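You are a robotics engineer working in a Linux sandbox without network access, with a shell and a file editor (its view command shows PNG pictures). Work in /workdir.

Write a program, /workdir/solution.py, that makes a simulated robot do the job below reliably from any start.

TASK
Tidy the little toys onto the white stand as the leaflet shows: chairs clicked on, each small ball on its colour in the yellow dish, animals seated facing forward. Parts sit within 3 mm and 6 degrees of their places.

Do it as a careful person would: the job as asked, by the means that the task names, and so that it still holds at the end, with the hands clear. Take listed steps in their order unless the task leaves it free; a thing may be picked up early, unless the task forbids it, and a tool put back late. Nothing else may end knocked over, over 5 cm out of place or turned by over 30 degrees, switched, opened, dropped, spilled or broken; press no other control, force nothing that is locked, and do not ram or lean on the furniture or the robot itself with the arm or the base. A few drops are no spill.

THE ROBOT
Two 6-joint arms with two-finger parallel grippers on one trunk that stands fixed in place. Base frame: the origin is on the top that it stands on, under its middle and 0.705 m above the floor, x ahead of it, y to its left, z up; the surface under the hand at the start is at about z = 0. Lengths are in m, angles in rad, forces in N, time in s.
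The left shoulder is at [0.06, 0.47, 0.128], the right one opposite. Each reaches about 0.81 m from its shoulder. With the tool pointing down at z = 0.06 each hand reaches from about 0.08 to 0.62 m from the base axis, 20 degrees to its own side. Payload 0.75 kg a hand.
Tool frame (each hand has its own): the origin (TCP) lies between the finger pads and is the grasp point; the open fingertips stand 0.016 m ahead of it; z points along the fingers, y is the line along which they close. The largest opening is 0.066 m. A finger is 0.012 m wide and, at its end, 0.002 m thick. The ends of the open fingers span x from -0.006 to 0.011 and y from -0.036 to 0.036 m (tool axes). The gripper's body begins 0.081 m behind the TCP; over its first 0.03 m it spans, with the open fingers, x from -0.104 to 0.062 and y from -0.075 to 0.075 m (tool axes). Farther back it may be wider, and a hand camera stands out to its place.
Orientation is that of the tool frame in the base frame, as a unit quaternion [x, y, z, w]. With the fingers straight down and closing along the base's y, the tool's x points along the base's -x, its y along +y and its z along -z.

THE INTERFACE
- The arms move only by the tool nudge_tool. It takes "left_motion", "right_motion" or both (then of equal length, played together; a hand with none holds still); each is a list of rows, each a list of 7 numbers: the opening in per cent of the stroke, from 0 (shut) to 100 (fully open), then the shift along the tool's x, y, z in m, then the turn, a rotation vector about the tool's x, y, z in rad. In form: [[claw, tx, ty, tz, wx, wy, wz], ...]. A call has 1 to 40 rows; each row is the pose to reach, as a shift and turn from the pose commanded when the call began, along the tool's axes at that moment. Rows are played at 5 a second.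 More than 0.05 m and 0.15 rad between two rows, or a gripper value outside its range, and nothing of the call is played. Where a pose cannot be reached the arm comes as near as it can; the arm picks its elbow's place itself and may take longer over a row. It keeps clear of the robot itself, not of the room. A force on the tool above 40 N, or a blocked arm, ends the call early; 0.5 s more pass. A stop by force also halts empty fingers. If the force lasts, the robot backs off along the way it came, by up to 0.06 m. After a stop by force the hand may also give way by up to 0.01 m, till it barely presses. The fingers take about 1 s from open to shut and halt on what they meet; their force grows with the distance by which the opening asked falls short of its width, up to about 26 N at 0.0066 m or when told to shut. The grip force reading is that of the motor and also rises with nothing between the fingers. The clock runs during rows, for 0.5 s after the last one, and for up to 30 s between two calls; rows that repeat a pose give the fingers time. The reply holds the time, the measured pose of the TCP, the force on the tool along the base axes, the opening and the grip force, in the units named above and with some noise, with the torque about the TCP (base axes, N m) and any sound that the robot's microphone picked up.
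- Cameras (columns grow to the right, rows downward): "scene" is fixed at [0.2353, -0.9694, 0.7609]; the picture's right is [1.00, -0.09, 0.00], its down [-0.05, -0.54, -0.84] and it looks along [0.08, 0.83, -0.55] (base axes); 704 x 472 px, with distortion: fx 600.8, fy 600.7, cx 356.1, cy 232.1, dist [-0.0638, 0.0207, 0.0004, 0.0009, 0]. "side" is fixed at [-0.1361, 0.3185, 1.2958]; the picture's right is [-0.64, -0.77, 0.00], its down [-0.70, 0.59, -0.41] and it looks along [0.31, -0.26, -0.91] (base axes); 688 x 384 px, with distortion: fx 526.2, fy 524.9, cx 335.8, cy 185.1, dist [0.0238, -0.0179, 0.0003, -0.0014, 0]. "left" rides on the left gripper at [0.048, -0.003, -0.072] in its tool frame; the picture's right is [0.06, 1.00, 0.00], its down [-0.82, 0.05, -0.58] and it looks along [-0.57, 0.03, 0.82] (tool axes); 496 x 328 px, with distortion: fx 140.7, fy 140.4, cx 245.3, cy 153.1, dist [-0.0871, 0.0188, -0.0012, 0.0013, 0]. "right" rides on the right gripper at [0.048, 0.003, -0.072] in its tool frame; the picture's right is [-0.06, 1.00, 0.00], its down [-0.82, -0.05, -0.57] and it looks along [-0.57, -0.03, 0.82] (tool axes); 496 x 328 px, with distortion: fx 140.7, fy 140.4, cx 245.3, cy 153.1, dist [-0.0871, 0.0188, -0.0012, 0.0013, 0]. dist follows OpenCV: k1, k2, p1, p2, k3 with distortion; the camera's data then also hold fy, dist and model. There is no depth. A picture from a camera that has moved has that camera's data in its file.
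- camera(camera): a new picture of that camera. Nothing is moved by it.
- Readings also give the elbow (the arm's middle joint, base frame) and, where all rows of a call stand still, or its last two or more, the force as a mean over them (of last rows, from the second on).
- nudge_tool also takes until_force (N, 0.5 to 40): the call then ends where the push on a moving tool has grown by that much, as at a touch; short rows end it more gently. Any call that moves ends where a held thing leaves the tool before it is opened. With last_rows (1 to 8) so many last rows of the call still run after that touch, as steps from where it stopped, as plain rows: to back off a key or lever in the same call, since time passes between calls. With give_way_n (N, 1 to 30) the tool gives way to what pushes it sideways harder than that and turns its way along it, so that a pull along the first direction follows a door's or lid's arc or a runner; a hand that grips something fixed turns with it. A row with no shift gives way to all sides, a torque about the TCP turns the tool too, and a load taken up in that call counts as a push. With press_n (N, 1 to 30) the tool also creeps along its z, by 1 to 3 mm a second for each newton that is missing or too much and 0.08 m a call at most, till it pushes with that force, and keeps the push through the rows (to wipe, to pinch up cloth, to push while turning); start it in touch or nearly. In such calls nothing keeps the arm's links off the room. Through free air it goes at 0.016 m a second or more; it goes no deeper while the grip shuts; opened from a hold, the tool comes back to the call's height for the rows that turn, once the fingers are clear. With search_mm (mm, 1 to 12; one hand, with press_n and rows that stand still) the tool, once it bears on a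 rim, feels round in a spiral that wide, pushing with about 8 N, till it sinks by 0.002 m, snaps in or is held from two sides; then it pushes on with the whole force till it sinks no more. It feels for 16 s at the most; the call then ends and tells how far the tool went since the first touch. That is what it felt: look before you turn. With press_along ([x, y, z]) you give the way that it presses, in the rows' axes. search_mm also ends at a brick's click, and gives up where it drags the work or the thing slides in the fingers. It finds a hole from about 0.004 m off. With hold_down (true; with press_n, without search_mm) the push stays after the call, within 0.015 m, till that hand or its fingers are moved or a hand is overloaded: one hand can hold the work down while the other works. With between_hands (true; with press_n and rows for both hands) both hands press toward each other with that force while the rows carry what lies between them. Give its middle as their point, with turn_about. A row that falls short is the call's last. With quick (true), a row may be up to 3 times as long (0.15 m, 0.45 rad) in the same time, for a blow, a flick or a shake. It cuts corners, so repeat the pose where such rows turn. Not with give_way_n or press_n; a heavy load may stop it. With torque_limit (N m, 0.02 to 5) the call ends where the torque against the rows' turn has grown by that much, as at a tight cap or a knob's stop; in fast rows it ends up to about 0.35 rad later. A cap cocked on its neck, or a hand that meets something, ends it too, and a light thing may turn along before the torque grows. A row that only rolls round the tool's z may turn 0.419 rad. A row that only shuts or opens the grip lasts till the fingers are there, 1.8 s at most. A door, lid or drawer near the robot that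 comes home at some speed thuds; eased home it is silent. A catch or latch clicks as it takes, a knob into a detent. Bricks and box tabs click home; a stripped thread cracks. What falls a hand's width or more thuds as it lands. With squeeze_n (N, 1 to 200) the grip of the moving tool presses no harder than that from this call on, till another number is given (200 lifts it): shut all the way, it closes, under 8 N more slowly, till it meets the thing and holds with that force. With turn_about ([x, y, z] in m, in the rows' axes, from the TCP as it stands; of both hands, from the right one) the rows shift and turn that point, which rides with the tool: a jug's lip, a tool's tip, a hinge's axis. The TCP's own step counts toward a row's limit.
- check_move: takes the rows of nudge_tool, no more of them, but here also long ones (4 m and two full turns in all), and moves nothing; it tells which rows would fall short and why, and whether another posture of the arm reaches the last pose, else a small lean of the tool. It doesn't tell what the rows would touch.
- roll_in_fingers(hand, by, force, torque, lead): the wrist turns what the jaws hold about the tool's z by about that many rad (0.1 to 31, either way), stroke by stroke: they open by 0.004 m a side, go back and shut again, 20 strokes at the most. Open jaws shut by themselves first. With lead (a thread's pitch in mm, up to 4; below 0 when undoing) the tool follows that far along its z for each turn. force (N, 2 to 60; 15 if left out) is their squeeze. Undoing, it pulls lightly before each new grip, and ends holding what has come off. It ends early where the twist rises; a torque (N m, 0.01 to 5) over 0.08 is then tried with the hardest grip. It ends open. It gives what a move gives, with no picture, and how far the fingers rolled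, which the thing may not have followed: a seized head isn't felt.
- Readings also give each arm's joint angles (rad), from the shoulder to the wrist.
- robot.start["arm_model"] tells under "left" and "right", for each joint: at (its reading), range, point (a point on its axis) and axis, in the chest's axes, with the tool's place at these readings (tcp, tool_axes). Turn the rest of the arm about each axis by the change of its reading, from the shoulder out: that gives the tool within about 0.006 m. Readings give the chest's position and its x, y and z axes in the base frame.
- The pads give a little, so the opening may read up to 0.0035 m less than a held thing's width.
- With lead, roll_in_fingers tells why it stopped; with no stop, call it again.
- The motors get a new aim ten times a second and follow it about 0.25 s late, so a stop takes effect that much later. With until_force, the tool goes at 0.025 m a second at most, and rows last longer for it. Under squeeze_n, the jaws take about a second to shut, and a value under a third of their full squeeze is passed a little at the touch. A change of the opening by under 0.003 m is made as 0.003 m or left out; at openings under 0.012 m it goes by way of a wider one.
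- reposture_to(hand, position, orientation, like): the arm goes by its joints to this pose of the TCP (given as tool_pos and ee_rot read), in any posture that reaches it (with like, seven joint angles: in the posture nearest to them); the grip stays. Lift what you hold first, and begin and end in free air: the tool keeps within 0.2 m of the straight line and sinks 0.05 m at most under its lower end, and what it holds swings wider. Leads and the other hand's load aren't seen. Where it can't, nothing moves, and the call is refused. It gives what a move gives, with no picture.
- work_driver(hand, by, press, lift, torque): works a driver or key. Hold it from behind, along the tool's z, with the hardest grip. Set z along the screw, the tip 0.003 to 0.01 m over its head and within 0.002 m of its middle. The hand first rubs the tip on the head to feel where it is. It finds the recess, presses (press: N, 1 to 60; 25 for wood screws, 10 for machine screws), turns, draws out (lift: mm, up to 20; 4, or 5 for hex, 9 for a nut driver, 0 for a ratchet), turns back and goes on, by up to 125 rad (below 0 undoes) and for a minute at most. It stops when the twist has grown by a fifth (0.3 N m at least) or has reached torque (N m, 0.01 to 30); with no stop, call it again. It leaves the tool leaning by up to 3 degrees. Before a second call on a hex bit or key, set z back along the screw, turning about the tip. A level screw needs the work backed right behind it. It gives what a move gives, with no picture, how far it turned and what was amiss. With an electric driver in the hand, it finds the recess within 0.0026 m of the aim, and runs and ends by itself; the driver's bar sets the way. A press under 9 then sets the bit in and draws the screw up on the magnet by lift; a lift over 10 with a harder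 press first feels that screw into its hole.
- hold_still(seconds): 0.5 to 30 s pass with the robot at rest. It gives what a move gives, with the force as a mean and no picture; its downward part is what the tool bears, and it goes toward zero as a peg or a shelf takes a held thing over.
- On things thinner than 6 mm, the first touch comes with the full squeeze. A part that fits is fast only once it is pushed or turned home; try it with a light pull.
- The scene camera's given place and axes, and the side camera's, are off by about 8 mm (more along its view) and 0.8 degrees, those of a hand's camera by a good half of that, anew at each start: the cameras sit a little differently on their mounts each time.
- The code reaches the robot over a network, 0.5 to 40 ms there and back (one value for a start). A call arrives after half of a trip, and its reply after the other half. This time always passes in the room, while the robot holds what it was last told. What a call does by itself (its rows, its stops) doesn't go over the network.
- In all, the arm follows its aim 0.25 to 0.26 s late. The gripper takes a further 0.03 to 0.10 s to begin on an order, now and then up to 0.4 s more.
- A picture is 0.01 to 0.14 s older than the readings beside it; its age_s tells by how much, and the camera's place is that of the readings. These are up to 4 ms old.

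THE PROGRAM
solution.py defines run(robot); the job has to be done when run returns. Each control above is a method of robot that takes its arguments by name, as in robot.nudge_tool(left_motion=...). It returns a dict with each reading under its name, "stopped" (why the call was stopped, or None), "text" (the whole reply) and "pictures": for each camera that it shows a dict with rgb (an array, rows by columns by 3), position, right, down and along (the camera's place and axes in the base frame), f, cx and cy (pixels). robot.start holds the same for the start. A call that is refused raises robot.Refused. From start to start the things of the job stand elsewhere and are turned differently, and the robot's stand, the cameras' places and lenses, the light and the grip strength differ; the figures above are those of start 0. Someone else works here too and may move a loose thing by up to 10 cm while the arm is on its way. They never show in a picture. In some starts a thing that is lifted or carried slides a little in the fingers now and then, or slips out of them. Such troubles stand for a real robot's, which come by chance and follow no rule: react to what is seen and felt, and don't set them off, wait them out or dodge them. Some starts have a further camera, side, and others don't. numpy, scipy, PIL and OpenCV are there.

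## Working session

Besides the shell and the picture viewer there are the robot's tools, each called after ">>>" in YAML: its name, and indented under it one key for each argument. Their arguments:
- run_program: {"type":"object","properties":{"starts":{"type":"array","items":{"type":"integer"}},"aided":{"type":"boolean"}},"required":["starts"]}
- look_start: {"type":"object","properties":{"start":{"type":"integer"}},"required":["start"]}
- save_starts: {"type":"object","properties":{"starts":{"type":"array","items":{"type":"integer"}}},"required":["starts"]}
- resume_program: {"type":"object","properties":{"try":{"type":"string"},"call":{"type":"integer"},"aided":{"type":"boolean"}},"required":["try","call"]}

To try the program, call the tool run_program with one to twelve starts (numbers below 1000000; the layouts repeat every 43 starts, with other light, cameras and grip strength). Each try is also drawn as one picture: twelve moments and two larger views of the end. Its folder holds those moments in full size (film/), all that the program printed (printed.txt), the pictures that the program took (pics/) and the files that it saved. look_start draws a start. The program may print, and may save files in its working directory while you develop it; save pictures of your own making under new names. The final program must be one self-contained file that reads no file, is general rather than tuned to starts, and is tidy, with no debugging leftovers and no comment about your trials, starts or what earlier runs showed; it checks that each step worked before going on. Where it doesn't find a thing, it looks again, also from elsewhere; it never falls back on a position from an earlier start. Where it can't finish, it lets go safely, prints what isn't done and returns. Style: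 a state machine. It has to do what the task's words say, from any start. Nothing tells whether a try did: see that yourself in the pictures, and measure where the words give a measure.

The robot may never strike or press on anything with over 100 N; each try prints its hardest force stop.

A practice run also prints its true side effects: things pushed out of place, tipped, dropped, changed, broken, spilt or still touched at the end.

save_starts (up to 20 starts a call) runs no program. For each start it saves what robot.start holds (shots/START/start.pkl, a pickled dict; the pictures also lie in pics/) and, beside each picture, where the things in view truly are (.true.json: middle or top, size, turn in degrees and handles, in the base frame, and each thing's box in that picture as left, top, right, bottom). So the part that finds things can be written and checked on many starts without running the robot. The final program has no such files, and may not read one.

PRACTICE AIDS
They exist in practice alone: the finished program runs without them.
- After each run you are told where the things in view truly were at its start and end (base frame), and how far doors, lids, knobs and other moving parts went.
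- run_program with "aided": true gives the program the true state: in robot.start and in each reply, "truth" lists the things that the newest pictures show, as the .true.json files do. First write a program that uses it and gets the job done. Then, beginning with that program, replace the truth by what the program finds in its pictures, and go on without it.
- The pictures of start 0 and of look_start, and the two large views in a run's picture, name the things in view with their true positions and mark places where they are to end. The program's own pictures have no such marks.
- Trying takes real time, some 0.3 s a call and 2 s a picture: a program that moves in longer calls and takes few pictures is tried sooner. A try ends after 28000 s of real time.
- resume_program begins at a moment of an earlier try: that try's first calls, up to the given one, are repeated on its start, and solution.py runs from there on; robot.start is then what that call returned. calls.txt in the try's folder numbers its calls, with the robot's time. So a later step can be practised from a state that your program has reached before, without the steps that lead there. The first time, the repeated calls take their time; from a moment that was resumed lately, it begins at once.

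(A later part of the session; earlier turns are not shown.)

>>> run_program:
  starts: [1012,1013,1014,1015,1016,1017,1018,1019,1020,1021,1022,1023]
  aided: false

```text
start 1012: the program ran to its end; ended at 678 s after 300 calls; force stops 0; side effects: none; picture: runs/028_start1012/film.png
truly, at the start (base frame, m): white toy stand middle [0.351, 0.086, 0.022], turned -89.0 degrees; little yellow dish middle [0.28, 0.375, 0.017], turned -65.0 degrees; small pink spiky ball middle [0.187, 0.036, 0.024], turned 61.0 degrees; small blue spiky ball middle [0.259, -0.182, 0.029], turned -77.0 degrees; small green spiky ball middle [0.327, -0.131, 0.029], turned 142.0 degrees; little brown bear middle [0.484, -0.154, 0.042], turned -24.0 degrees; little white rabbit middle [0.42, -0.088, 0.052], turned -164.0 degrees; little red chair middle [0.284, 0.228, 0.028], turned 65.0 degrees; little blue chair middle [0.168, 0.125, 0.023], turned 144.0 degrees; tray of little chairs middle [0.28, 0.325, 0.007], turned -90.0 degrees; tray of little toys middle [0.346, -0.132, 0.007], turned -83.0 degrees; teal fish ball middle [0.478, 0.384, 0.052], turned -90.0 degrees; green stacking ring middle [0.365, -0.315, 0.009], turned -90.0 degrees; green and orange spiky ball middle [0.579, 0.369, 0.059], turned 11.0 degrees; yellow stacking ring middle [0.5, -0.325, 0.061], turned -90.0 degrees; clear scalloped dish middle [0.531, 0.408, 0.015], turned -90.0 degrees
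truly, at the end (base frame, m): white toy stand middle [0.35, 0.087, 0.022], turned -89.0 degrees; little yellow dish middle [0.313, 0.086, 0.039], turned -89.0 degrees; small pink spiky ball middle [0.294, 0.118, 0.056], turned -148.0 degrees; small blue spiky ball middle [0.295, 0.053, 0.056], turned -124.0 degrees; small green spiky ball middle [0.35, 0.086, 0.056], turned 17.0 degrees; little brown bear middle [0.412, 0.13, 0.086], turned -88.0 degrees; little white rabbit middle [0.413, 0.045, 0.097], turned -89.0 degrees; little red chair middle [0.415, 0.13, 0.05], turned -89.0 degrees; little blue chair middle [0.417, 0.046, 0.05], turned -89.0 degrees; blue stacking ring middle [0.285, -0.37, 0.009], turned -90.0 degrees; red cube block middle [0.33, -0.44, 0.016], turned -90.0 degrees; blue cylinder block middle [0.308, -0.493, 0.019], turned -73.0 degrees; tray of little chairs middle [0.28, 0.325, 0.007], turned -90.0 degrees; green stacking ring middle [0.365, -0.315, 0.009], turned -90.0 degrees; yellow triangle block middle [0.335, -0.543, 0.019], turned -56.0 degrees; shape sorter lid middle [0.463, -0.515, 0.089], turned to -0.0 degrees (shut 0.0, open 115.0)
truly, parts that move: shape sorter lid turns from 0 (shut) to 115 (open) degrees: -0 at the start, -0 to -0 on the way, -0 at the end; left birch drawer slides from 0 (shut) to 304 (open) mm: 0 at the start, 0 to 0 on the way, 0 at the end; top grey drawer slides from 0 (shut) to 296 (open) mm: 0 at the start, 0 to 0 on the way, 0 at the end
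All toys are in place.

start 1013: the program ran to its end; ended at 730 s after 322 calls; force stops 0; side effects: none; picture: runs/028_start1013/film.png
truly, at the start (base frame, m): white toy stand middle [0.297, 0.073, 0.022], turned -100.0 degrees; little yellow dish middle [0.28, 0.375, 0.017], turned -65.0 degrees; small pink spiky ball middle [0.275, -0.138, 0.029], turned 33.0 degrees; small blue spiky ball middle [0.247, -0.213, 0.029], turned -68.0 degrees; small green spiky ball middle [0.35, -0.142, 0.03], turned -90.0 degrees; little brown bear middle [0.443, -0.213, 0.042], turned -178.0 degrees; little white rabbit middle [0.32, -0.066, 0.047], turned -179.0 degrees; little red chair middle [0.324, 0.245, 0.028], turned -78.0 degrees; little blue chair middle [0.236, 0.245, 0.028], turned -110.0 degrees; tray of little toys middle [0.35, -0.172, 0.007], turned -90.0 degrees; green stacking ring middle [0.365, -0.315, 0.009], turned -90.0 degrees; yellow stacking ring middle [0.5, -0.325, 0.061], turned -90.0 degrees; tray of little chairs middle [0.28, 0.325, 0.007], turned -90.0 degrees; orange stacking ring middle [0.5, -0.325, 0.043], turned -90.0 degrees; blue stacking ring middle [0.285, -0.37, 0.009], turned -90.0 degrees; red stacking ring middle [0.5, -0.325, 0.025], turned -90.0 degrees
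truly, at the end (base frame, m): white toy stand middle [0.299, 0.072, 0.022], turned -101.0 degrees; little yellow dish middle [0.262, 0.079, 0.039], turned -100.0 degrees; small pink spiky ball middle [0.249, 0.114, 0.056], turned 50.0 degrees; small blue spiky ball middle [0.238, 0.05, 0.056], turned -52.0 degrees; small green spiky ball middle [0.299, 0.072, 0.056], turned -63.0 degrees; little brown bear middle [0.368, 0.103, 0.086], turned -100.0 degrees; little white rabbit middle [0.352, 0.02, 0.097], turned -101.0 degrees; little red chair middle [0.372, 0.101, 0.05], turned -101.0 degrees; little blue chair middle [0.356, 0.019, 0.05], turned -101.0 degrees; blue stacking ring middle [0.285, -0.37, 0.009], turned -90.0 degrees; red cube block middle [0.33, -0.44, 0.016], turned -90.0 degrees; blue cylinder block middle [0.308, -0.493, 0.019], turned -73.0 degrees; tray of little chairs middle [0.28, 0.325, 0.007], turned -90.0 degrees; green stacking ring middle [0.365, -0.315, 0.009], turned -90.0 degrees; yellow triangle block middle [0.335, -0.543, 0.019], turned -56.0 degrees; shape sorter lid middle [0.463, -0.515, 0.089], turned to -0.0 degrees (shut 0.0, open 115.0)
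truly, parts that move: shape sorter lid turns from 0 (shut) to 115 (open) degrees: -0 at the start, -0 to -0 on the way, -0 at the end; left birch drawer slides from 0 (shut) to 304 (open) mm: 0 at the start, 0 to 0 on the way, 0 at the end; top grey drawer slides from 0 (shut) to 296 (open) mm: 0 at the start, 0 to 0 on the way, 0 at the end
All toys are in place.

start 1014: the program ran to its end; ended at 698 s after 312 calls; force stops 0; side effects: none; picture: runs/028_start1014/film.png
truly, at the start (base frame, m): white toy stand middle [0.343, 0.048, 0.022], turned 5.0 degrees; little yellow dish middle [0.302, 0.371, 0.017], turned -63.0 degrees; small pink spiky ball middle [0.494, 0.13, 0.024], turned -15.0 degrees; small blue spiky ball middle [0.331, -0.2, 0.029], turned 128.0 degrees; small green spiky ball middle [0.35, -0.142, 0.03], turned -90.0 degrees; little brown bear middle [0.479, -0.042, 0.037], turned -61.0 degrees; little white rabbit middle [0.435, -0.148, 0.052], turned 138.0 degrees; little red chair middle [0.351, 0.225, 0.028], turned 61.0 degrees; little blue chair middle [0.168, 0.129, 0.023], turned 27.0 degrees; tray of little toys middle [0.35, -0.172, 0.007], turned -90.0 degrees; tray of little chairs middle [0.304, 0.321, 0.007], turned -88.0 degrees; teal fish ball middle [0.478, 0.384, 0.052], turned -90.0 degrees; green stacking ring middle [0.365, -0.315, 0.009], turned -90.0 degrees; blue stacking ring middle [0.285, -0.37, 0.009], turned -90.0 degrees; yellow stacking ring middle [0.5, -0.325, 0.061], turned -90.0 degrees; green and orange spiky ball middle [0.579, 0.369, 0.059], turned 11.0 degrees
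truly, at the end (base frame, m): white toy stand middle [0.343, 0.048, 0.022], turned 5.0 degrees; little yellow dish middle [0.347, 0.011, 0.039], turned 5.0 degrees; small pink spiky ball middle [0.316, -0.011, 0.056], turned 120.0 degrees; small blue spiky ball middle [0.38, -0.005, 0.056], turned -95.0 degrees; small green spiky ball middle [0.343, 0.048, 0.056], turned 146.0 degrees; little brown bear middle [0.295, 0.105, 0.086], turned 5.0 degrees; little white rabbit middle [0.378, 0.114, 0.097], turned 7.0 degrees; little red chair middle [0.295, 0.11, 0.05], turned 6.0 degrees; little blue chair middle [0.378, 0.118, 0.05], turned 6.0 degrees; blue stacking ring middle [0.285, -0.37, 0.009], turned -90.0 degrees; red cube block middle [0.33, -0.44, 0.016], turned -90.0 degrees; blue cylinder block middle [0.308, -0.493, 0.019], turned -73.0 degrees; tray of little chairs middle [0.304, 0.321, 0.007], turned -88.0 degrees; green stacking ring middle [0.365, -0.315, 0.009], turned -90.0 degrees; yellow triangle block middle [0.335, -0.543, 0.019], turned -56.0 degrees; shape sorter lid middle [0.463, -0.515, 0.089], turned to -0.0 degrees (shut 0.0, open 115.0)
truly, parts that move: shape sorter lid turns from 0 (shut) to 115 (open) degrees: -0 at the start, -0 to -0 on the way, -0 at the end
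All toys are in place.

start 1015: the program ran to its end; ended at 670 s after 306 calls; force stops 0; side effects: none; picture: runs/028_start1015/film.png
truly, at the start (base frame, m): white toy stand middle [0.287, 0.05, 0.022], turned -89.0 degrees; little yellow dish middle [0.265, 0.355, 0.017], turned -81.0 degrees; small pink spiky ball middle [0.077, -0.208, 0.024], turned -78.0 degrees; small blue spiky ball middle [0.29, -0.202, 0.03], turned -90.0 degrees; small green spiky ball middle [0.35, -0.142, 0.03], turned -90.0 degrees; little brown bear middle [0.441, -0.212, 0.042], turned 25.0 degrees; little white rabbit middle [0.451, 0.013, 0.047], turned -138.0 degrees; little red chair middle [0.272, 0.218, 0.028], turned -94.0 degrees; little blue chair middle [0.187, 0.241, 0.028], turned -126.0 degrees; tray of little toys middle [0.35, -0.172, 0.007], turned -90.0 degrees; green stacking ring middle [0.365, -0.315, 0.009], turned -90.0 degrees; yellow stacking ring middle [0.5, -0.325, 0.061], turned -90.0 degrees; tray of little chairs middle [0.251, 0.306, 0.007], turned -106.0 degrees; orange stacking ring middle [0.5, -0.325, 0.043], turned -90.0 degrees; blue stacking ring middle [0.285, -0.37, 0.009], turned -90.0 degrees; red stacking ring middle [0.5, -0.325, 0.025], turned -90.0 degrees
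truly, at the end (base frame, m): white toy stand middle [0.288, 0.05, 0.022], turned -89.0 degrees; little yellow dish middle [0.25, 0.049, 0.039], turned -89.0 degrees; small pink spiky ball middle [0.231, 0.081, 0.056], turned 101.0 degrees; small blue spiky ball middle [0.232, 0.016, 0.056], turned -37.0 degrees; small green spiky ball middle [0.287, 0.049, 0.056], turned -41.0 degrees; little brown bear middle [0.349, 0.093, 0.086], turned -89.0 degrees; little white rabbit middle [0.351, 0.009, 0.097], turned -88.0 degrees; little red chair middle [0.353, 0.093, 0.05], turned -89.0 degrees; little blue chair middle [0.355, 0.009, 0.05], turned -88.0 degrees; blue stacking ring middle [0.285, -0.37, 0.009], turned -90.0 degrees; red cube block middle [0.33, -0.44, 0.016], turned -90.0 degrees; blue cylinder block middle [0.308, -0.493, 0.019], turned -73.0 degrees; tray of little chairs middle [0.251, 0.306, 0.007], turned -106.0 degrees; green stacking ring middle [0.365, -0.315, 0.009], turned -90.0 degrees; yellow triangle block middle [0.335, -0.543, 0.019], turned -56.0 degrees; shape sorter lid middle [0.463, -0.515, 0.089], turned to -0.0 degrees (shut 0.0, open 115.0)
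truly, parts that move: shape sorter lid turns from 0 (shut) to 115 (open) degrees: -0 at the start, -0 to -0 on the way, -0 at the end; left birch drawer slides from 0 (shut) to 304 (open) mm: 0 at the start, 0 to 0 on the way, 0 at the end; top grey drawer slides from 0 (shut) to 296 (open) mm: 0 at the start, 0 to 0 on the way, 0 at the end
All toys are in place.

start 1016: the program ran to its end; ended at 658 s after 298 calls; force stops 0; side effects: none; picture: runs/028_start1016/film.png
truly, at the start (base frame, m): white toy stand middle [0.318, 0.064, 0.022], turned -87.0 degrees; little yellow dish middle [0.276, 0.372, 0.017], turned -62.0 degrees; small pink spiky ball middle [0.406, -0.127, 0.029], turned 173.0 degrees; small blue spiky ball middle [0.241, -0.044, 0.024], turned -94.0 degrees; small green spiky ball middle [0.303, -0.169, 0.029], turned 174.0 degrees; little brown bear middle [0.461, -0.208, 0.042], turned 94.0 degrees; little white rabbit middle [0.487, 0.023, 0.047], turned -165.0 degrees; little red chair middle [0.327, 0.244, 0.028], turned -75.0 degrees; little blue chair middle [0.239, 0.24, 0.028], turned -107.0 degrees; tray of little toys middle [0.331, -0.162, 0.007], turned -91.0 degrees; tray of little chairs middle [0.279, 0.322, 0.007], turned -87.0 degrees; teal fish ball middle [0.478, 0.384, 0.052], turned -90.0 degrees; green stacking ring middle [0.365, -0.315, 0.009], turned -90.0 degrees; green and orange spiky ball middle [0.579, 0.369, 0.059], turned 11.0 degrees; yellow stacking ring middle [0.5, -0.325, 0.061], turned -90.0 degrees; orange stacking ring middle [0.5, -0.325, 0.043], turned -90.0 degrees
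truly, at the end (base frame, m): white toy stand middle [0.319, 0.064, 0.022], turned -87.0 degrees; little yellow dish middle [0.281, 0.062, 0.039], turned -87.0 degrees; small pink spiky ball middle [0.261, 0.093, 0.056], turned 18.0 degrees; small blue spiky ball middle [0.264, 0.029, 0.056], turned 62.0 degrees; small green spiky ball middle [0.318, 0.063, 0.056], turned -22.0 degrees; little brown bear middle [0.379, 0.108, 0.086], turned -87.0 degrees; little white rabbit middle [0.382, 0.024, 0.097], turned -87.0 degrees; little red chair middle [0.383, 0.109, 0.05], turned -87.0 degrees; little blue chair middle [0.387, 0.025, 0.05], turned -89.0 degrees; blue stacking ring middle [0.285, -0.37, 0.009], turned -90.0 degrees; red cube block middle [0.33, -0.44, 0.016], turned -90.0 degrees; blue cylinder block middle [0.308, -0.493, 0.019], turned -73.0 degrees; tray of little chairs middle [0.279, 0.322, 0.007], turned -87.0 degrees; green stacking ring middle [0.365, -0.315, 0.009], turned -90.0 degrees; yellow triangle block middle [0.335, -0.543, 0.019], turned -56.0 degrees; shape sorter lid middle [0.463, -0.515, 0.089], turned to -0.0 degrees (shut 0.0, open 115.0)
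truly, parts that move: shape sorter lid turns from 0 (shut) to 115 (open) degrees: -0 at the start, -0 to -0 on the way, -0 at the end; left birch drawer slides from 0 (shut) to 304 (open) mm: 0 at the start, 0 to 0 on the way, 0 at the end; top grey drawer slides from 0 (shut) to 296 (open) mm: 0 at the start, 0 to 0 on the way, 0 at the end
All toys are in place.

start 1017: the program ran to its end; ended at 627 s after 286 calls; force stops 0; side effects: none; picture: runs/028_start1017/film.png
truly, at the start (base frame, m): white toy stand middle [0.303, 0.054, 0.022], turned -5.0 degrees; little yellow dish middle [0.296, 0.372, 0.017], turned -62.0 degrees; small pink spiky ball middle [0.41, -0.209, 0.029], turned -117.0 degrees; small blue spiky ball middle [0.255, -0.207, 0.029], turned 55.0 degrees; small green spiky ball middle [0.318, -0.124, 0.029], turned -129.0 degrees; little brown bear middle [0.486, -0.125, 0.042], turned -105.0 degrees; little white rabbit middle [0.458, 0.123, 0.047], turned -91.0 degrees; little red chair middle [0.341, 0.222, 0.028], turned 134.0 degrees; little blue chair middle [0.247, 0.218, 0.028], turned -21.0 degrees; tray of little toys middle [0.35, -0.172, 0.007], turned -90.0 degrees; tray of little chairs middle [0.298, 0.322, 0.007], turned -87.0 degrees; green stacking ring middle [0.365, -0.315, 0.009], turned -90.0 degrees; yellow stacking ring middle [0.5, -0.325, 0.061], turned -90.0 degrees; orange stacking ring middle [0.5, -0.325, 0.043], turned -90.0 degrees; teal fish ball middle [0.478, 0.384, 0.052], turned -90.0 degrees; red stacking ring middle [0.5, -0.325, 0.025], turned -90.0 degrees
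truly, at the end (base frame, m): white toy stand middle [0.303, 0.054, 0.022], turned -5.0 degrees; little yellow dish middle [0.3, 0.016, 0.039], turned -5.0 degrees; small pink spiky ball middle [0.266, 0.001, 0.056], turned -142.0 degrees; small blue spiky ball middle [0.33, -0.005, 0.056], turned 125.0 degrees; small green spiky ball middle [0.303, 0.053, 0.056], turned -174.0 degrees; little brown bear middle [0.269, 0.119, 0.086], turned -5.0 degrees; little white rabbit middle [0.352, 0.112, 0.097], turned -5.0 degrees; little red chair middle [0.268, 0.124, 0.05], turned -5.0 degrees; little blue chair middle [0.351, 0.116, 0.05], turned -5.0 degrees; blue stacking ring middle [0.285, -0.37, 0.009], turned -90.0 degrees; red cube block middle [0.33, -0.44, 0.016], turned -90.0 degrees; blue cylinder block middle [0.308, -0.493, 0.019], turned -73.0 degrees; tray of little chairs middle [0.298, 0.322, 0.007], turned -87.0 degrees; green stacking ring middle [0.365, -0.315, 0.009], turned -90.0 degrees; yellow triangle block middle [0.335, -0.543, 0.019], turned -56.0 degrees; shape sorter lid middle [0.463, -0.515, 0.089], turned to -0.0 degrees (shut 0.0, open 115.0)
truly, parts that move: shape sorter lid turns from 0 (shut) to 115 (open) degrees: -0 at the start, -0 to -0 on the way, -0 at the end; left birch drawer slides from 0 (shut) to 304 (open) mm: 0 at the start, 0 to 0 on the way, 0 at the end; top grey drawer slides from 0 (shut) to 296 (open) mm: 0 at the start, 0 to 0 on the way, 0 at the end
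All toys are in place.

start 1018: the program ran to its end; ended at 633 s after 280 calls; force stops 0; side effects: none; picture: runs/028_start1018/film.png
truly, at the start (base frame, m): white toy stand middle [0.366, 0.078, 0.022], turned 89.0 degrees; little yellow dish middle [0.292, 0.37, 0.017], turned -66.0 degrees; small pink spiky ball middle [0.198, 0.028, 0.024], turned -34.0 degrees; small blue spiky ball middle [0.268, -0.065, 0.024], turned 74.0 degrees; small green spiky ball middle [0.35, -0.142, 0.03], turned -90.0 degrees; little brown bear middle [0.448, -0.078, 0.037], turned -95.0 degrees; little white rabbit middle [0.429, -0.218, 0.052], turned 61.0 degrees; little red chair middle [0.347, 0.221, 0.028], turned -73.0 degrees; little blue chair middle [0.246, 0.24, 0.028], turned -111.0 degrees; tray of little toys middle [0.35, -0.172, 0.007], turned -90.0 degrees; tray of little chairs middle [0.291, 0.32, 0.007], turned -91.0 degrees; green stacking ring middle [0.365, -0.315, 0.009], turned -90.0 degrees; teal fish ball middle [0.478, 0.384, 0.052], turned -90.0 degrees; yellow stacking ring middle [0.5, -0.325, 0.061], turned -90.0 degrees; orange stacking ring middle [0.5, -0.325, 0.043], turned -90.0 degrees; blue stacking ring middle [0.285, -0.37, 0.009], turned -90.0 degrees
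truly, at the end (base frame, m): white toy stand middle [0.366, 0.078, 0.022], turned 89.0 degrees; little yellow dish middle [0.405, 0.077, 0.039], turned 89.0 degrees; small pink spiky ball middle [0.422, 0.045, 0.056], turned -3.0 degrees; small blue spiky ball middle [0.424, 0.109, 0.056], turned -137.0 degrees; small green spiky ball middle [0.368, 0.078, 0.056], turned 142.0 degrees; little brown bear middle [0.304, 0.038, 0.086], turned 90.0 degrees; little white rabbit middle [0.305, 0.122, 0.097], turned 89.0 degrees; little red chair middle [0.299, 0.037, 0.05], turned 90.0 degrees; little blue chair middle [0.301, 0.121, 0.05], turned 90.0 degrees; blue stacking ring middle [0.285, -0.37, 0.009], turned -90.0 degrees; red cube block middle [0.33, -0.44, 0.016], turned -90.0 degrees; blue cylinder block middle [0.308, -0.493, 0.019], turned -73.0 degrees; tray of little chairs middle [0.291, 0.32, 0.007], turned -91.0 degrees; green stacking ring middle [0.365, -0.315, 0.009], turned -90.0 degrees; shape sorter lid middle [0.463, -0.515, 0.089], turned to -0.0 degrees (shut 0.0, open 115.0); green hexagon block middle [0.308, -0.599, 0.019], turned -39.0 degrees
truly, parts that move: shape sorter lid turns from 0 (shut) to 115 (open) degrees: -0 at the start, -0 to -0 on the way, -0 at the end; top grey drawer slides from 0 (shut) to 296 (open) mm: 0 at the start, 0 to 0 on the way, 0 at the end
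All toys are in place.

start 1019: the program ran to its end; ended at 712 s after 318 calls; force stops 0; side effects: none; picture: runs/028_start1019/film.png
truly, at the start (base frame, m): white toy stand middle [0.302, 0.053, 0.022], turned -95.0 degrees; little yellow dish middle [0.245, 0.351, 0.017], turned -71.0 degrees; small pink spiky ball middle [0.069, -0.194, 0.024], turned 95.0 degrees; small blue spiky ball middle [0.29, -0.202, 0.03], turned -90.0 degrees; small green spiky ball middle [0.315, -0.124, 0.029], turned 77.0 degrees; little brown bear middle [0.458, -0.211, 0.042], turned -169.0 degrees; little white rabbit middle [0.474, 0.062, 0.047], turned 93.0 degrees; little red chair middle [0.276, 0.217, 0.028], turned -84.0 degrees; little blue chair middle [0.188, 0.226, 0.028], turned -116.0 degrees; tray of little toys middle [0.35, -0.172, 0.007], turned -90.0 degrees; green stacking ring middle [0.365, -0.315, 0.009], turned -90.0 degrees; tray of little chairs middle [0.24, 0.301, 0.007], turned -96.0 degrees; yellow stacking ring middle [0.5, -0.325, 0.061], turned -90.0 degrees; blue stacking ring middle [0.285, -0.37, 0.009], turned -90.0 degrees; orange stacking ring middle [0.5, -0.325, 0.043], turned -90.0 degrees; red stacking ring middle [0.5, -0.325, 0.025], turned -90.0 degrees
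truly, at the end (base frame, m): white toy stand middle [0.302, 0.053, 0.022], turned -95.0 degrees; little yellow dish middle [0.264, 0.056, 0.039], turned -95.0 degrees; small pink spiky ball middle [0.248, 0.09, 0.056], turned 28.0 degrees; small blue spiky ball middle [0.242, 0.026, 0.056], turned -66.0 degrees; small green spiky ball middle [0.301, 0.052, 0.056], turned -178.0 degrees; little brown bear middle [0.367, 0.092, 0.086], turned -95.0 degrees; little white rabbit middle [0.36, 0.006, 0.097], turned -95.0 degrees; little red chair middle [0.371, 0.09, 0.05], turned -94.0 degrees; little blue chair middle [0.364, 0.006, 0.05], turned -94.0 degrees; blue stacking ring middle [0.285, -0.37, 0.009], turned -90.0 degrees; red cube block middle [0.33, -0.44, 0.016], turned -90.0 degrees; blue cylinder block middle [0.308, -0.493, 0.019], turned -73.0 degrees; tray of little chairs middle [0.24, 0.301, 0.007], turned -96.0 degrees; green stacking ring middle [0.365, -0.315, 0.009], turned -90.0 degrees; yellow triangle block middle [0.335, -0.543, 0.019], turned -56.0 degrees; shape sorter lid middle [0.463, -0.515, 0.089], turned to -0.0 degrees (shut 0.0, open 115.0)
truly, parts that move: shape sorter lid turns from 0 (shut) to 115 (open) degrees: -0 at the start, -0 to -0 on the way, -0 at the end; left birch drawer slides from 0 (shut) to 304 (open) mm: 0 at the start, 0 to 0 on the way, 0 at the end; top grey drawer slides from 0 (shut) to 296 (open) mm: 0 at the start, 0 to 0 on the way, 0 at the end
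All toys are in place.

start 1020: the program ran to its end; ended at 701 s after 291 calls; force stops 0; side effects: none; picture: runs/028_start1020/film.png
truly, at the start (base frame, m): white toy stand middle [0.3, 0.039, 0.022], turned -170.0 degrees; little yellow dish middle [0.289, 0.366, 0.017], turned -69.0 degrees; small pink spiky ball middle [0.456, 0.108, 0.024], turned 94.0 degrees; small blue spiky ball middle [0.258, -0.158, 0.029], turned -50.0 degrees; small green spiky ball middle [0.375, -0.201, 0.029], turned -45.0 degrees; little brown bear middle [0.455, -0.075, 0.037], turned -170.0 degrees; little white rabbit middle [0.465, -0.141, 0.052], turned -102.0 degrees; little red chair middle [0.325, 0.234, 0.028], turned -82.0 degrees; little blue chair middle [0.237, 0.239, 0.028], turned -114.0 degrees; tray of little toys middle [0.35, -0.172, 0.007], turned -90.0 degrees; tray of little chairs middle [0.286, 0.317, 0.007], turned -94.0 degrees; teal fish ball middle [0.478, 0.384, 0.052], turned -90.0 degrees; green stacking ring middle [0.365, -0.315, 0.009], turned -90.0 degrees; yellow stacking ring middle [0.5, -0.325, 0.061], turned -90.0 degrees; green and orange spiky ball middle [0.579, 0.369, 0.059], turned 11.0 degrees; orange stacking ring middle [0.5, -0.325, 0.043], turned -90.0 degrees
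truly, at the end (base frame, m): white toy stand middle [0.3, 0.039, 0.022], turned -170.0 degrees; little yellow dish middle [0.294, 0.076, 0.039], turned -170.0 degrees; small pink spiky ball middle [0.322, 0.099, 0.056], turned -75.0 degrees; small blue spiky ball middle [0.259, 0.088, 0.056], turned 4.0 degrees; small green spiky ball middle [0.3, 0.039, 0.056], turned -175.0 degrees; little brown bear middle [0.352, -0.014, 0.086], turned -170.0 degrees; little white rabbit middle [0.27, -0.03, 0.097], turned -168.0 degrees; little red chair middle [0.353, -0.019, 0.05], turned -169.0 degrees; little blue chair middle [0.271, -0.034, 0.05], turned -171.0 degrees; blue stacking ring middle [0.285, -0.37, 0.009], turned -90.0 degrees; red cube block middle [0.33, -0.44, 0.016], turned -90.0 degrees; blue cylinder block middle [0.308, -0.493, 0.019], turned -73.0 degrees; tray of little chairs middle [0.286, 0.317, 0.007], turned -94.0 degrees; green stacking ring middle [0.365, -0.315, 0.009], turned -90.0 degrees; yellow triangle block middle [0.335, -0.543, 0.019], turned -56.0 degrees; shape sorter lid middle [0.463, -0.515, 0.089], turned to -0.0 degrees (shut 0.0, open 115.0)
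truly, parts that move: shape sorter lid turns from 0 (shut) to 115 (open) degrees: -0 at the start, -0 to -0 on the way, -0 at the end; left birch drawer slides from 0 (shut) to 304 (open) mm: 0 at the start, 0 to 0 on the way, 0 at the end; top grey drawer slides from 0 (shut) to 296 (open) mm: 0 at the start, 0 to 0 on the way, 0 at the end
All toys are in place.

start 1021: the program ran to its end; ended at 675 s after 314 calls; force stops 0; side effects: none; picture: runs/028_start1021/film.png
truly, at the start (base frame, m): white toy stand middle [0.363, 0.049, 0.022], turned 85.0 degrees; little yellow dish middle [0.261, 0.348, 0.017], turned -60.0 degrees; small pink spiky ball middle [0.332, -0.223, 0.029], turned 18.0 degrees; small blue spiky ball middle [0.257, -0.221, 0.029], turned -97.0 degrees; small green spiky ball middle [0.322, -0.13, 0.029], turned 132.0 degrees; little brown bear middle [0.472, -0.217, 0.042], turned 73.0 degrees; little white rabbit middle [0.404, -0.139, 0.052], turned 26.0 degrees; little red chair middle [0.315, 0.222, 0.028], turned -73.0 degrees; little blue chair middle [0.155, 0.165, 0.023], turned -52.0 degrees; tray of little toys middle [0.35, -0.172, 0.007], turned -90.0 degrees; green stacking ring middle [0.365, -0.315, 0.009], turned -90.0 degrees; yellow stacking ring middle [0.5, -0.325, 0.061], turned -90.0 degrees; blue stacking ring middle [0.285, -0.37, 0.009], turned -90.0 degrees; orange stacking ring middle [0.5, -0.325, 0.043], turned -90.0 degrees; tray of little chairs middle [0.265, 0.298, 0.007], turned -85.0 degrees; red stacking ring middle [0.5, -0.325, 0.025], turned -90.0 degrees
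truly, at the end (base frame, m): white toy stand middle [0.362, 0.046, 0.022], turned 85.0 degrees; little yellow dish middle [0.4, 0.043, 0.039], turned 85.0 degrees; small pink spiky ball middle [0.415, 0.009, 0.056], turned 104.0 degrees; small blue spiky ball middle [0.421, 0.073, 0.056], turned 158.0 degrees; small green spiky ball middle [0.363, 0.046, 0.056], turned -82.0 degrees; little brown bear middle [0.296, 0.01, 0.086], turned 85.0 degrees; little white rabbit middle [0.303, 0.093, 0.097], turned 85.0 degrees; little red chair middle [0.293, 0.01, 0.05], turned 86.0 degrees; little blue chair middle [0.3, 0.094, 0.05], turned 85.0 degrees; blue stacking ring middle [0.285, -0.37, 0.009], turned -90.0 degrees; red cube block middle [0.33, -0.44, 0.016], turned -90.0 degrees; blue cylinder block middle [0.308, -0.493, 0.019], turned -73.0 degrees; tray of little chairs middle [0.265, 0.298, 0.007], turned -85.0 degrees; yellow triangle block middle [0.335, -0.543, 0.019], turned -56.0 degrees; green stacking ring middle [0.365, -0.315, 0.009], turned -90.0 degrees; shape sorter lid middle [0.463, -0.515, 0.089], turned to -0.0 degrees (shut 0.0, open 115.0)
truly, parts that move: shape sorter lid turns from 0 (shut) to 115 (open) degrees: -0 at the start, -0 to -0 on the way, -0 at the end; left birch drawer slides from 0 (shut) to 304 (open) mm: 0 at the start, 0 to 0 on the way, 0 at the end; top grey drawer slides from 0 (shut) to 296 (open) mm: 0 at the start, 0 to 0 on the way, 0 at the end
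All toys are in place.

start 1022: the program ran to its end; ended at 573 s after 263 calls; force stops 0; side effects: none; picture: runs/028_start1022/film.png
truly, at the start (base frame, m): white toy stand middle [0.35, 0.056, 0.022], turned -3.0 degrees; little yellow dish middle [0.296, 0.372, 0.017], turned -62.0 degrees; small pink spiky ball middle [0.2, 0.047, 0.024], turned 16.0 degrees; small blue spiky ball middle [0.201, -0.031, 0.024], turned 107.0 degrees; small green spiky ball middle [0.344, -0.118, 0.029], turned -33.0 degrees; little brown bear middle [0.491, -0.035, 0.037], turned 111.0 degrees; little white rabbit middle [0.493, 0.112, 0.047], turned 9.0 degrees; little red chair middle [0.347, 0.244, 0.028], turned -75.0 degrees; little blue chair middle [0.259, 0.24, 0.028], turned -107.0 degrees; tray of little toys middle [0.316, -0.168, 0.007], turned -90.0 degrees; green stacking ring middle [0.365, -0.315, 0.009], turned -90.0 degrees; yellow stacking ring middle [0.5, -0.325, 0.061], turned -90.0 degrees; tray of little chairs middle [0.299, 0.322, 0.007], turned -87.0 degrees; toy corner leaflet middle [0.637, -0.018, 0.133], turned -89.0 degrees; orange stacking ring middle [0.5, -0.325, 0.043], turned -90.0 degrees; red stacking ring middle [0.5, -0.325, 0.025], turned -90.0 degrees
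truly, at the end (base frame, m): white toy stand middle [0.35, 0.056, 0.022], turned -3.0 degrees; little yellow dish middle [0.349, 0.018, 0.039], turned -2.0 degrees; small pink spiky ball middle [0.316, 0.001, 0.056], turned 54.0 degrees; small blue spiky ball middle [0.38, -0.002, 0.056], turned -88.0 degrees; small green spiky ball middle [0.35, 0.055, 0.056], turned -128.0 degrees; little brown bear middle [0.311, 0.12, 0.086], turned -3.0 degrees; little white rabbit middle [0.395, 0.117, 0.097], turned -2.0 degrees; little red chair middle [0.311, 0.124, 0.05], turned -2.0 degrees; little blue chair middle [0.395, 0.12, 0.05], turned -3.0 degrees; blue stacking ring middle [0.285, -0.37, 0.009], turned -90.0 degrees; red cube block middle [0.33, -0.44, 0.016], turned -90.0 degrees; blue cylinder block middle [0.308, -0.493, 0.019], turned -73.0 degrees; tray of little chairs middle [0.299, 0.322, 0.007], turned -87.0 degrees; green stacking ring middle [0.365, -0.315, 0.009], turned -90.0 degrees; shape sorter lid middle [0.463, -0.515, 0.089], turned to -0.0 degrees (shut 0.0, open 115.0); green hexagon block middle [0.308, -0.599, 0.019], turned -39.0 degrees
truly, parts that move: shape sorter lid turns from 0 (shut) to 115 (open) degrees: -0 at the start, -0 to -0 on the way, -0 at the end; top grey drawer slides from 0 (shut) to 296 (open) mm: 0 at the start, 0 to 0 on the way, 0 at the end
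All toys are in place.

start 1023: the program ran to its end; ended at 778 s after 349 calls; force stops 0; side effects: none; picture: runs/028_start1023/film.png
truly, at the start (base frame, m): white toy stand middle [0.359, 0.044, 0.022], turned 86.0 degrees; little yellow dish middle [0.275, 0.368, 0.017], turned -80.0 degrees; small pink spiky ball middle [0.204, 0.018, 0.024], turned 98.0 degrees; small blue spiky ball middle [0.217, -0.21, 0.029], turned -140.0 degrees; small green spiky ball middle [0.323, -0.127, 0.029], turned -79.0 degrees; little brown bear middle [0.427, -0.216, 0.042], turned 15.0 degrees; little white rabbit middle [0.451, -0.14, 0.052], turned 84.0 degrees; little red chair middle [0.283, 0.231, 0.028], turned -93.0 degrees; little blue chair middle [0.198, 0.254, 0.028], turned -125.0 degrees; tray of little toys middle [0.35, -0.172, 0.007], turned -90.0 degrees; green stacking ring middle [0.365, -0.315, 0.009], turned -90.0 degrees; tray of little chairs middle [0.262, 0.32, 0.007], turned -105.0 degrees; yellow stacking ring middle [0.5, -0.325, 0.061], turned -90.0 degrees; orange stacking ring middle [0.5, -0.325, 0.043], turned -90.0 degrees; blue stacking ring middle [0.285, -0.37, 0.009], turned -90.0 degrees; red stacking ring middle [0.5, -0.325, 0.025], turned -90.0 degrees
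truly, at the end (base frame, m): white toy stand middle [0.358, 0.047, 0.022], turned 84.0 degrees; little yellow dish middle [0.396, 0.043, 0.039], turned 85.0 degrees; small pink spiky ball middle [0.411, 0.009, 0.056], turned -165.0 degrees; small blue spiky ball middle [0.417, 0.073, 0.056], turned 166.0 degrees; small green spiky ball middle [0.359, 0.046, 0.056], turned -106.0 degrees; little brown bear middle [0.291, 0.011, 0.086], turned 85.0 degrees; little white rabbit middle [0.301, 0.096, 0.097], turned 85.0 degrees; little red chair middle [0.288, 0.011, 0.05], turned 85.0 degrees; little blue chair middle [0.296, 0.095, 0.05], turned 85.0 degrees; blue stacking ring middle [0.285, -0.37, 0.009], turned -90.0 degrees; red cube block middle [0.33, -0.44, 0.016], turned -90.0 degrees; blue cylinder block middle [0.308, -0.493, 0.019], turned -73.0 degrees; tray of little chairs middle [0.262, 0.32, 0.007], turned -105.0 degrees; green stacking ring middle [0.365, -0.315, 0.009], turned -90.0 degrees; yellow triangle block middle [0.335, -0.543, 0.019], turned -56.0 degrees; shape sorter lid middle [0.463, -0.515, 0.089], turned to -0.0 degrees (shut 0.0, open 115.0)
truly, parts that move: shape sorter lid turns from 0 (shut) to 115 (open) degrees: -0 at the start, -0 to -0 on the way, -0 at the end; left birch drawer slides from 0 (shut) to 304 (open) mm: 0 at the start, 0 to 0 on the way, 0 at the end; top grey drawer slides from 0 (shut) to 296 (open) mm: 0 at the start, 0 to 0 on the way, 0 at the end
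All toys are in place.
```

```bash
cd /workdir && cat > dev/end028.txt <<'E'
1012|350 87 -89|313 86 -89|294 118|295 53|350 86|412 130 -88|413 45 -89|415 130 -89|417 46 -89
1013|299 72 -101|262 79 -100|249 114|238 50|299 72|368 103 -100|352 20 -101|372 101 -101|356 19 -101
1014|343 48 5|347 11 5|316 -11|380 -5|343 48|295 105 5|378 114 7|295 110 6|378 118 6
1015|288 50 -89|250 49 -89|231 81|232 16|287 49|349 93 -89|351 9 -88|353 93 -89|355 9 -88
1016|319 64 -87|281 62 -87|261 93|264 29|318 63|379 108 -87|382 24 -87|383 109 -87|387 25 -89
1017|303 54 -5|300 16 -5|266 1|330 -5|303 53|269 119 -5|352 112 -5|268 124 -5|351 116 -5
1018|366 78 89|405 77 89|422 45|424 109|368 78|304 38 90|305 122 89|299 37 90|301 121 90
1019|302 53 -95|264 56 -95|248 90|242 26|301 52|367 92 -95|360 6 -95|371 90 -94|364 6 -94
1020|300 39 -170|294 76 -170|322 99|259 88|300 39|352 -14 -170|270 -30 -168|353 -19 -169|271 -34 -171
1021|362 46 85|400 43 85|415 9|421 73|363 46|296 10 85|303 93 85|293 10 86|300 94 85
1022|350 56 -3|349 18 -2|316 1|380 -2|350 55|311 120 -3|395 117 -2|311 124 -2|395 120 -3
1023|358 47 84|396 43 85|411 9|417 73|359 46|291 11 85|301 96 85|288 11 85|296 95 85
E
python dev/judge.py dev/end028.txt | sed 's/dish.*green ...//'; for d in runs/028_*; do echo $d $(ls $d/pics/*.png | wc -l) pics, $(grep -c reposture $d/calls.txt) anchors; done
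```

```text
1012  bear 0.4 rabbit 1.1 redch 0.4 bluech 0.1 | worst 1.2 mm (unrefined 1.4), 1 deg
1013  bear 1.3 rabbit 0.9 redch 0.2 bluech 0.5 | worst 1.3 mm (unrefined 1.7), 1 deg
1014  bear 1.3 rabbit 0.9 redch 0.1 bluech 0.6 | worst 1.3 mm (unrefined 1.5), 2 deg
1015  bear 0.5 rabbit 0.0 redch 0.2 bluech 0.2 | worst 0.8 mm (unrefined 1.0), 1 deg
1016  bear 0.9 rabbit 1.6 redch 0.2 bluech 0.2 | worst 1.6 mm (unrefined 1.9), 2 deg
1017  bear 2.1 rabbit 1.3 redch 0.7 bluech 0.1 | worst 2.1 mm (unrefined 2.5), 0 deg
1018  bear 1.3 rabbit 1.0 redch 0.4 bluech 0.1 | worst 1.3 mm (unrefined 1.3), 1 deg
1019  bear 2.1 rabbit 0.5 redch 0.4 bluech 0.3 | worst 2.1 mm (unrefined 2.7), 1 deg
1020  bear 1.3 rabbit 0.2 redch 0.2 bluech 0.6 | worst 1.3 mm (unrefined 1.2), 2 deg
1021  bear 0.5 rabbit 0.9 redch 0.3 bluech 0.3 | worst 0.9 mm (unrefined 0.7), 1 deg
1022  bear 0.2 rabbit 0.8 redch 0.3 bluech 0.1 | worst 0.8 mm (unrefined 1.1), 1 deg
1023  bear 0.8 rabbit 1.6 redch 0.5 bluech 0.4 | worst 1.6 mm (unrefined 1.1), 1 deg
runs/028_start1012 95 pics, 0 anchors
runs/028_start1013 100 pics, 1 anchors
runs/028_start1014 97 pics, 0 anchors
runs/028_start1015 93 pics, 0 anchors
runs/028_start1016 91 pics, 0 anchors
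runs/028_start1017 90 pics, 0 anchors
runs/028_start1018 88 pics, 0 anchors
runs/028_start1019 97 pics, 0 anchors
runs/028_start1020 99 pics, 0 anchors
runs/028_start1021 93 pics, 0 anchors
runs/028_start1022 89 pics, 0 anchors
runs/028_start1023 105 pics, 0 anchors
```

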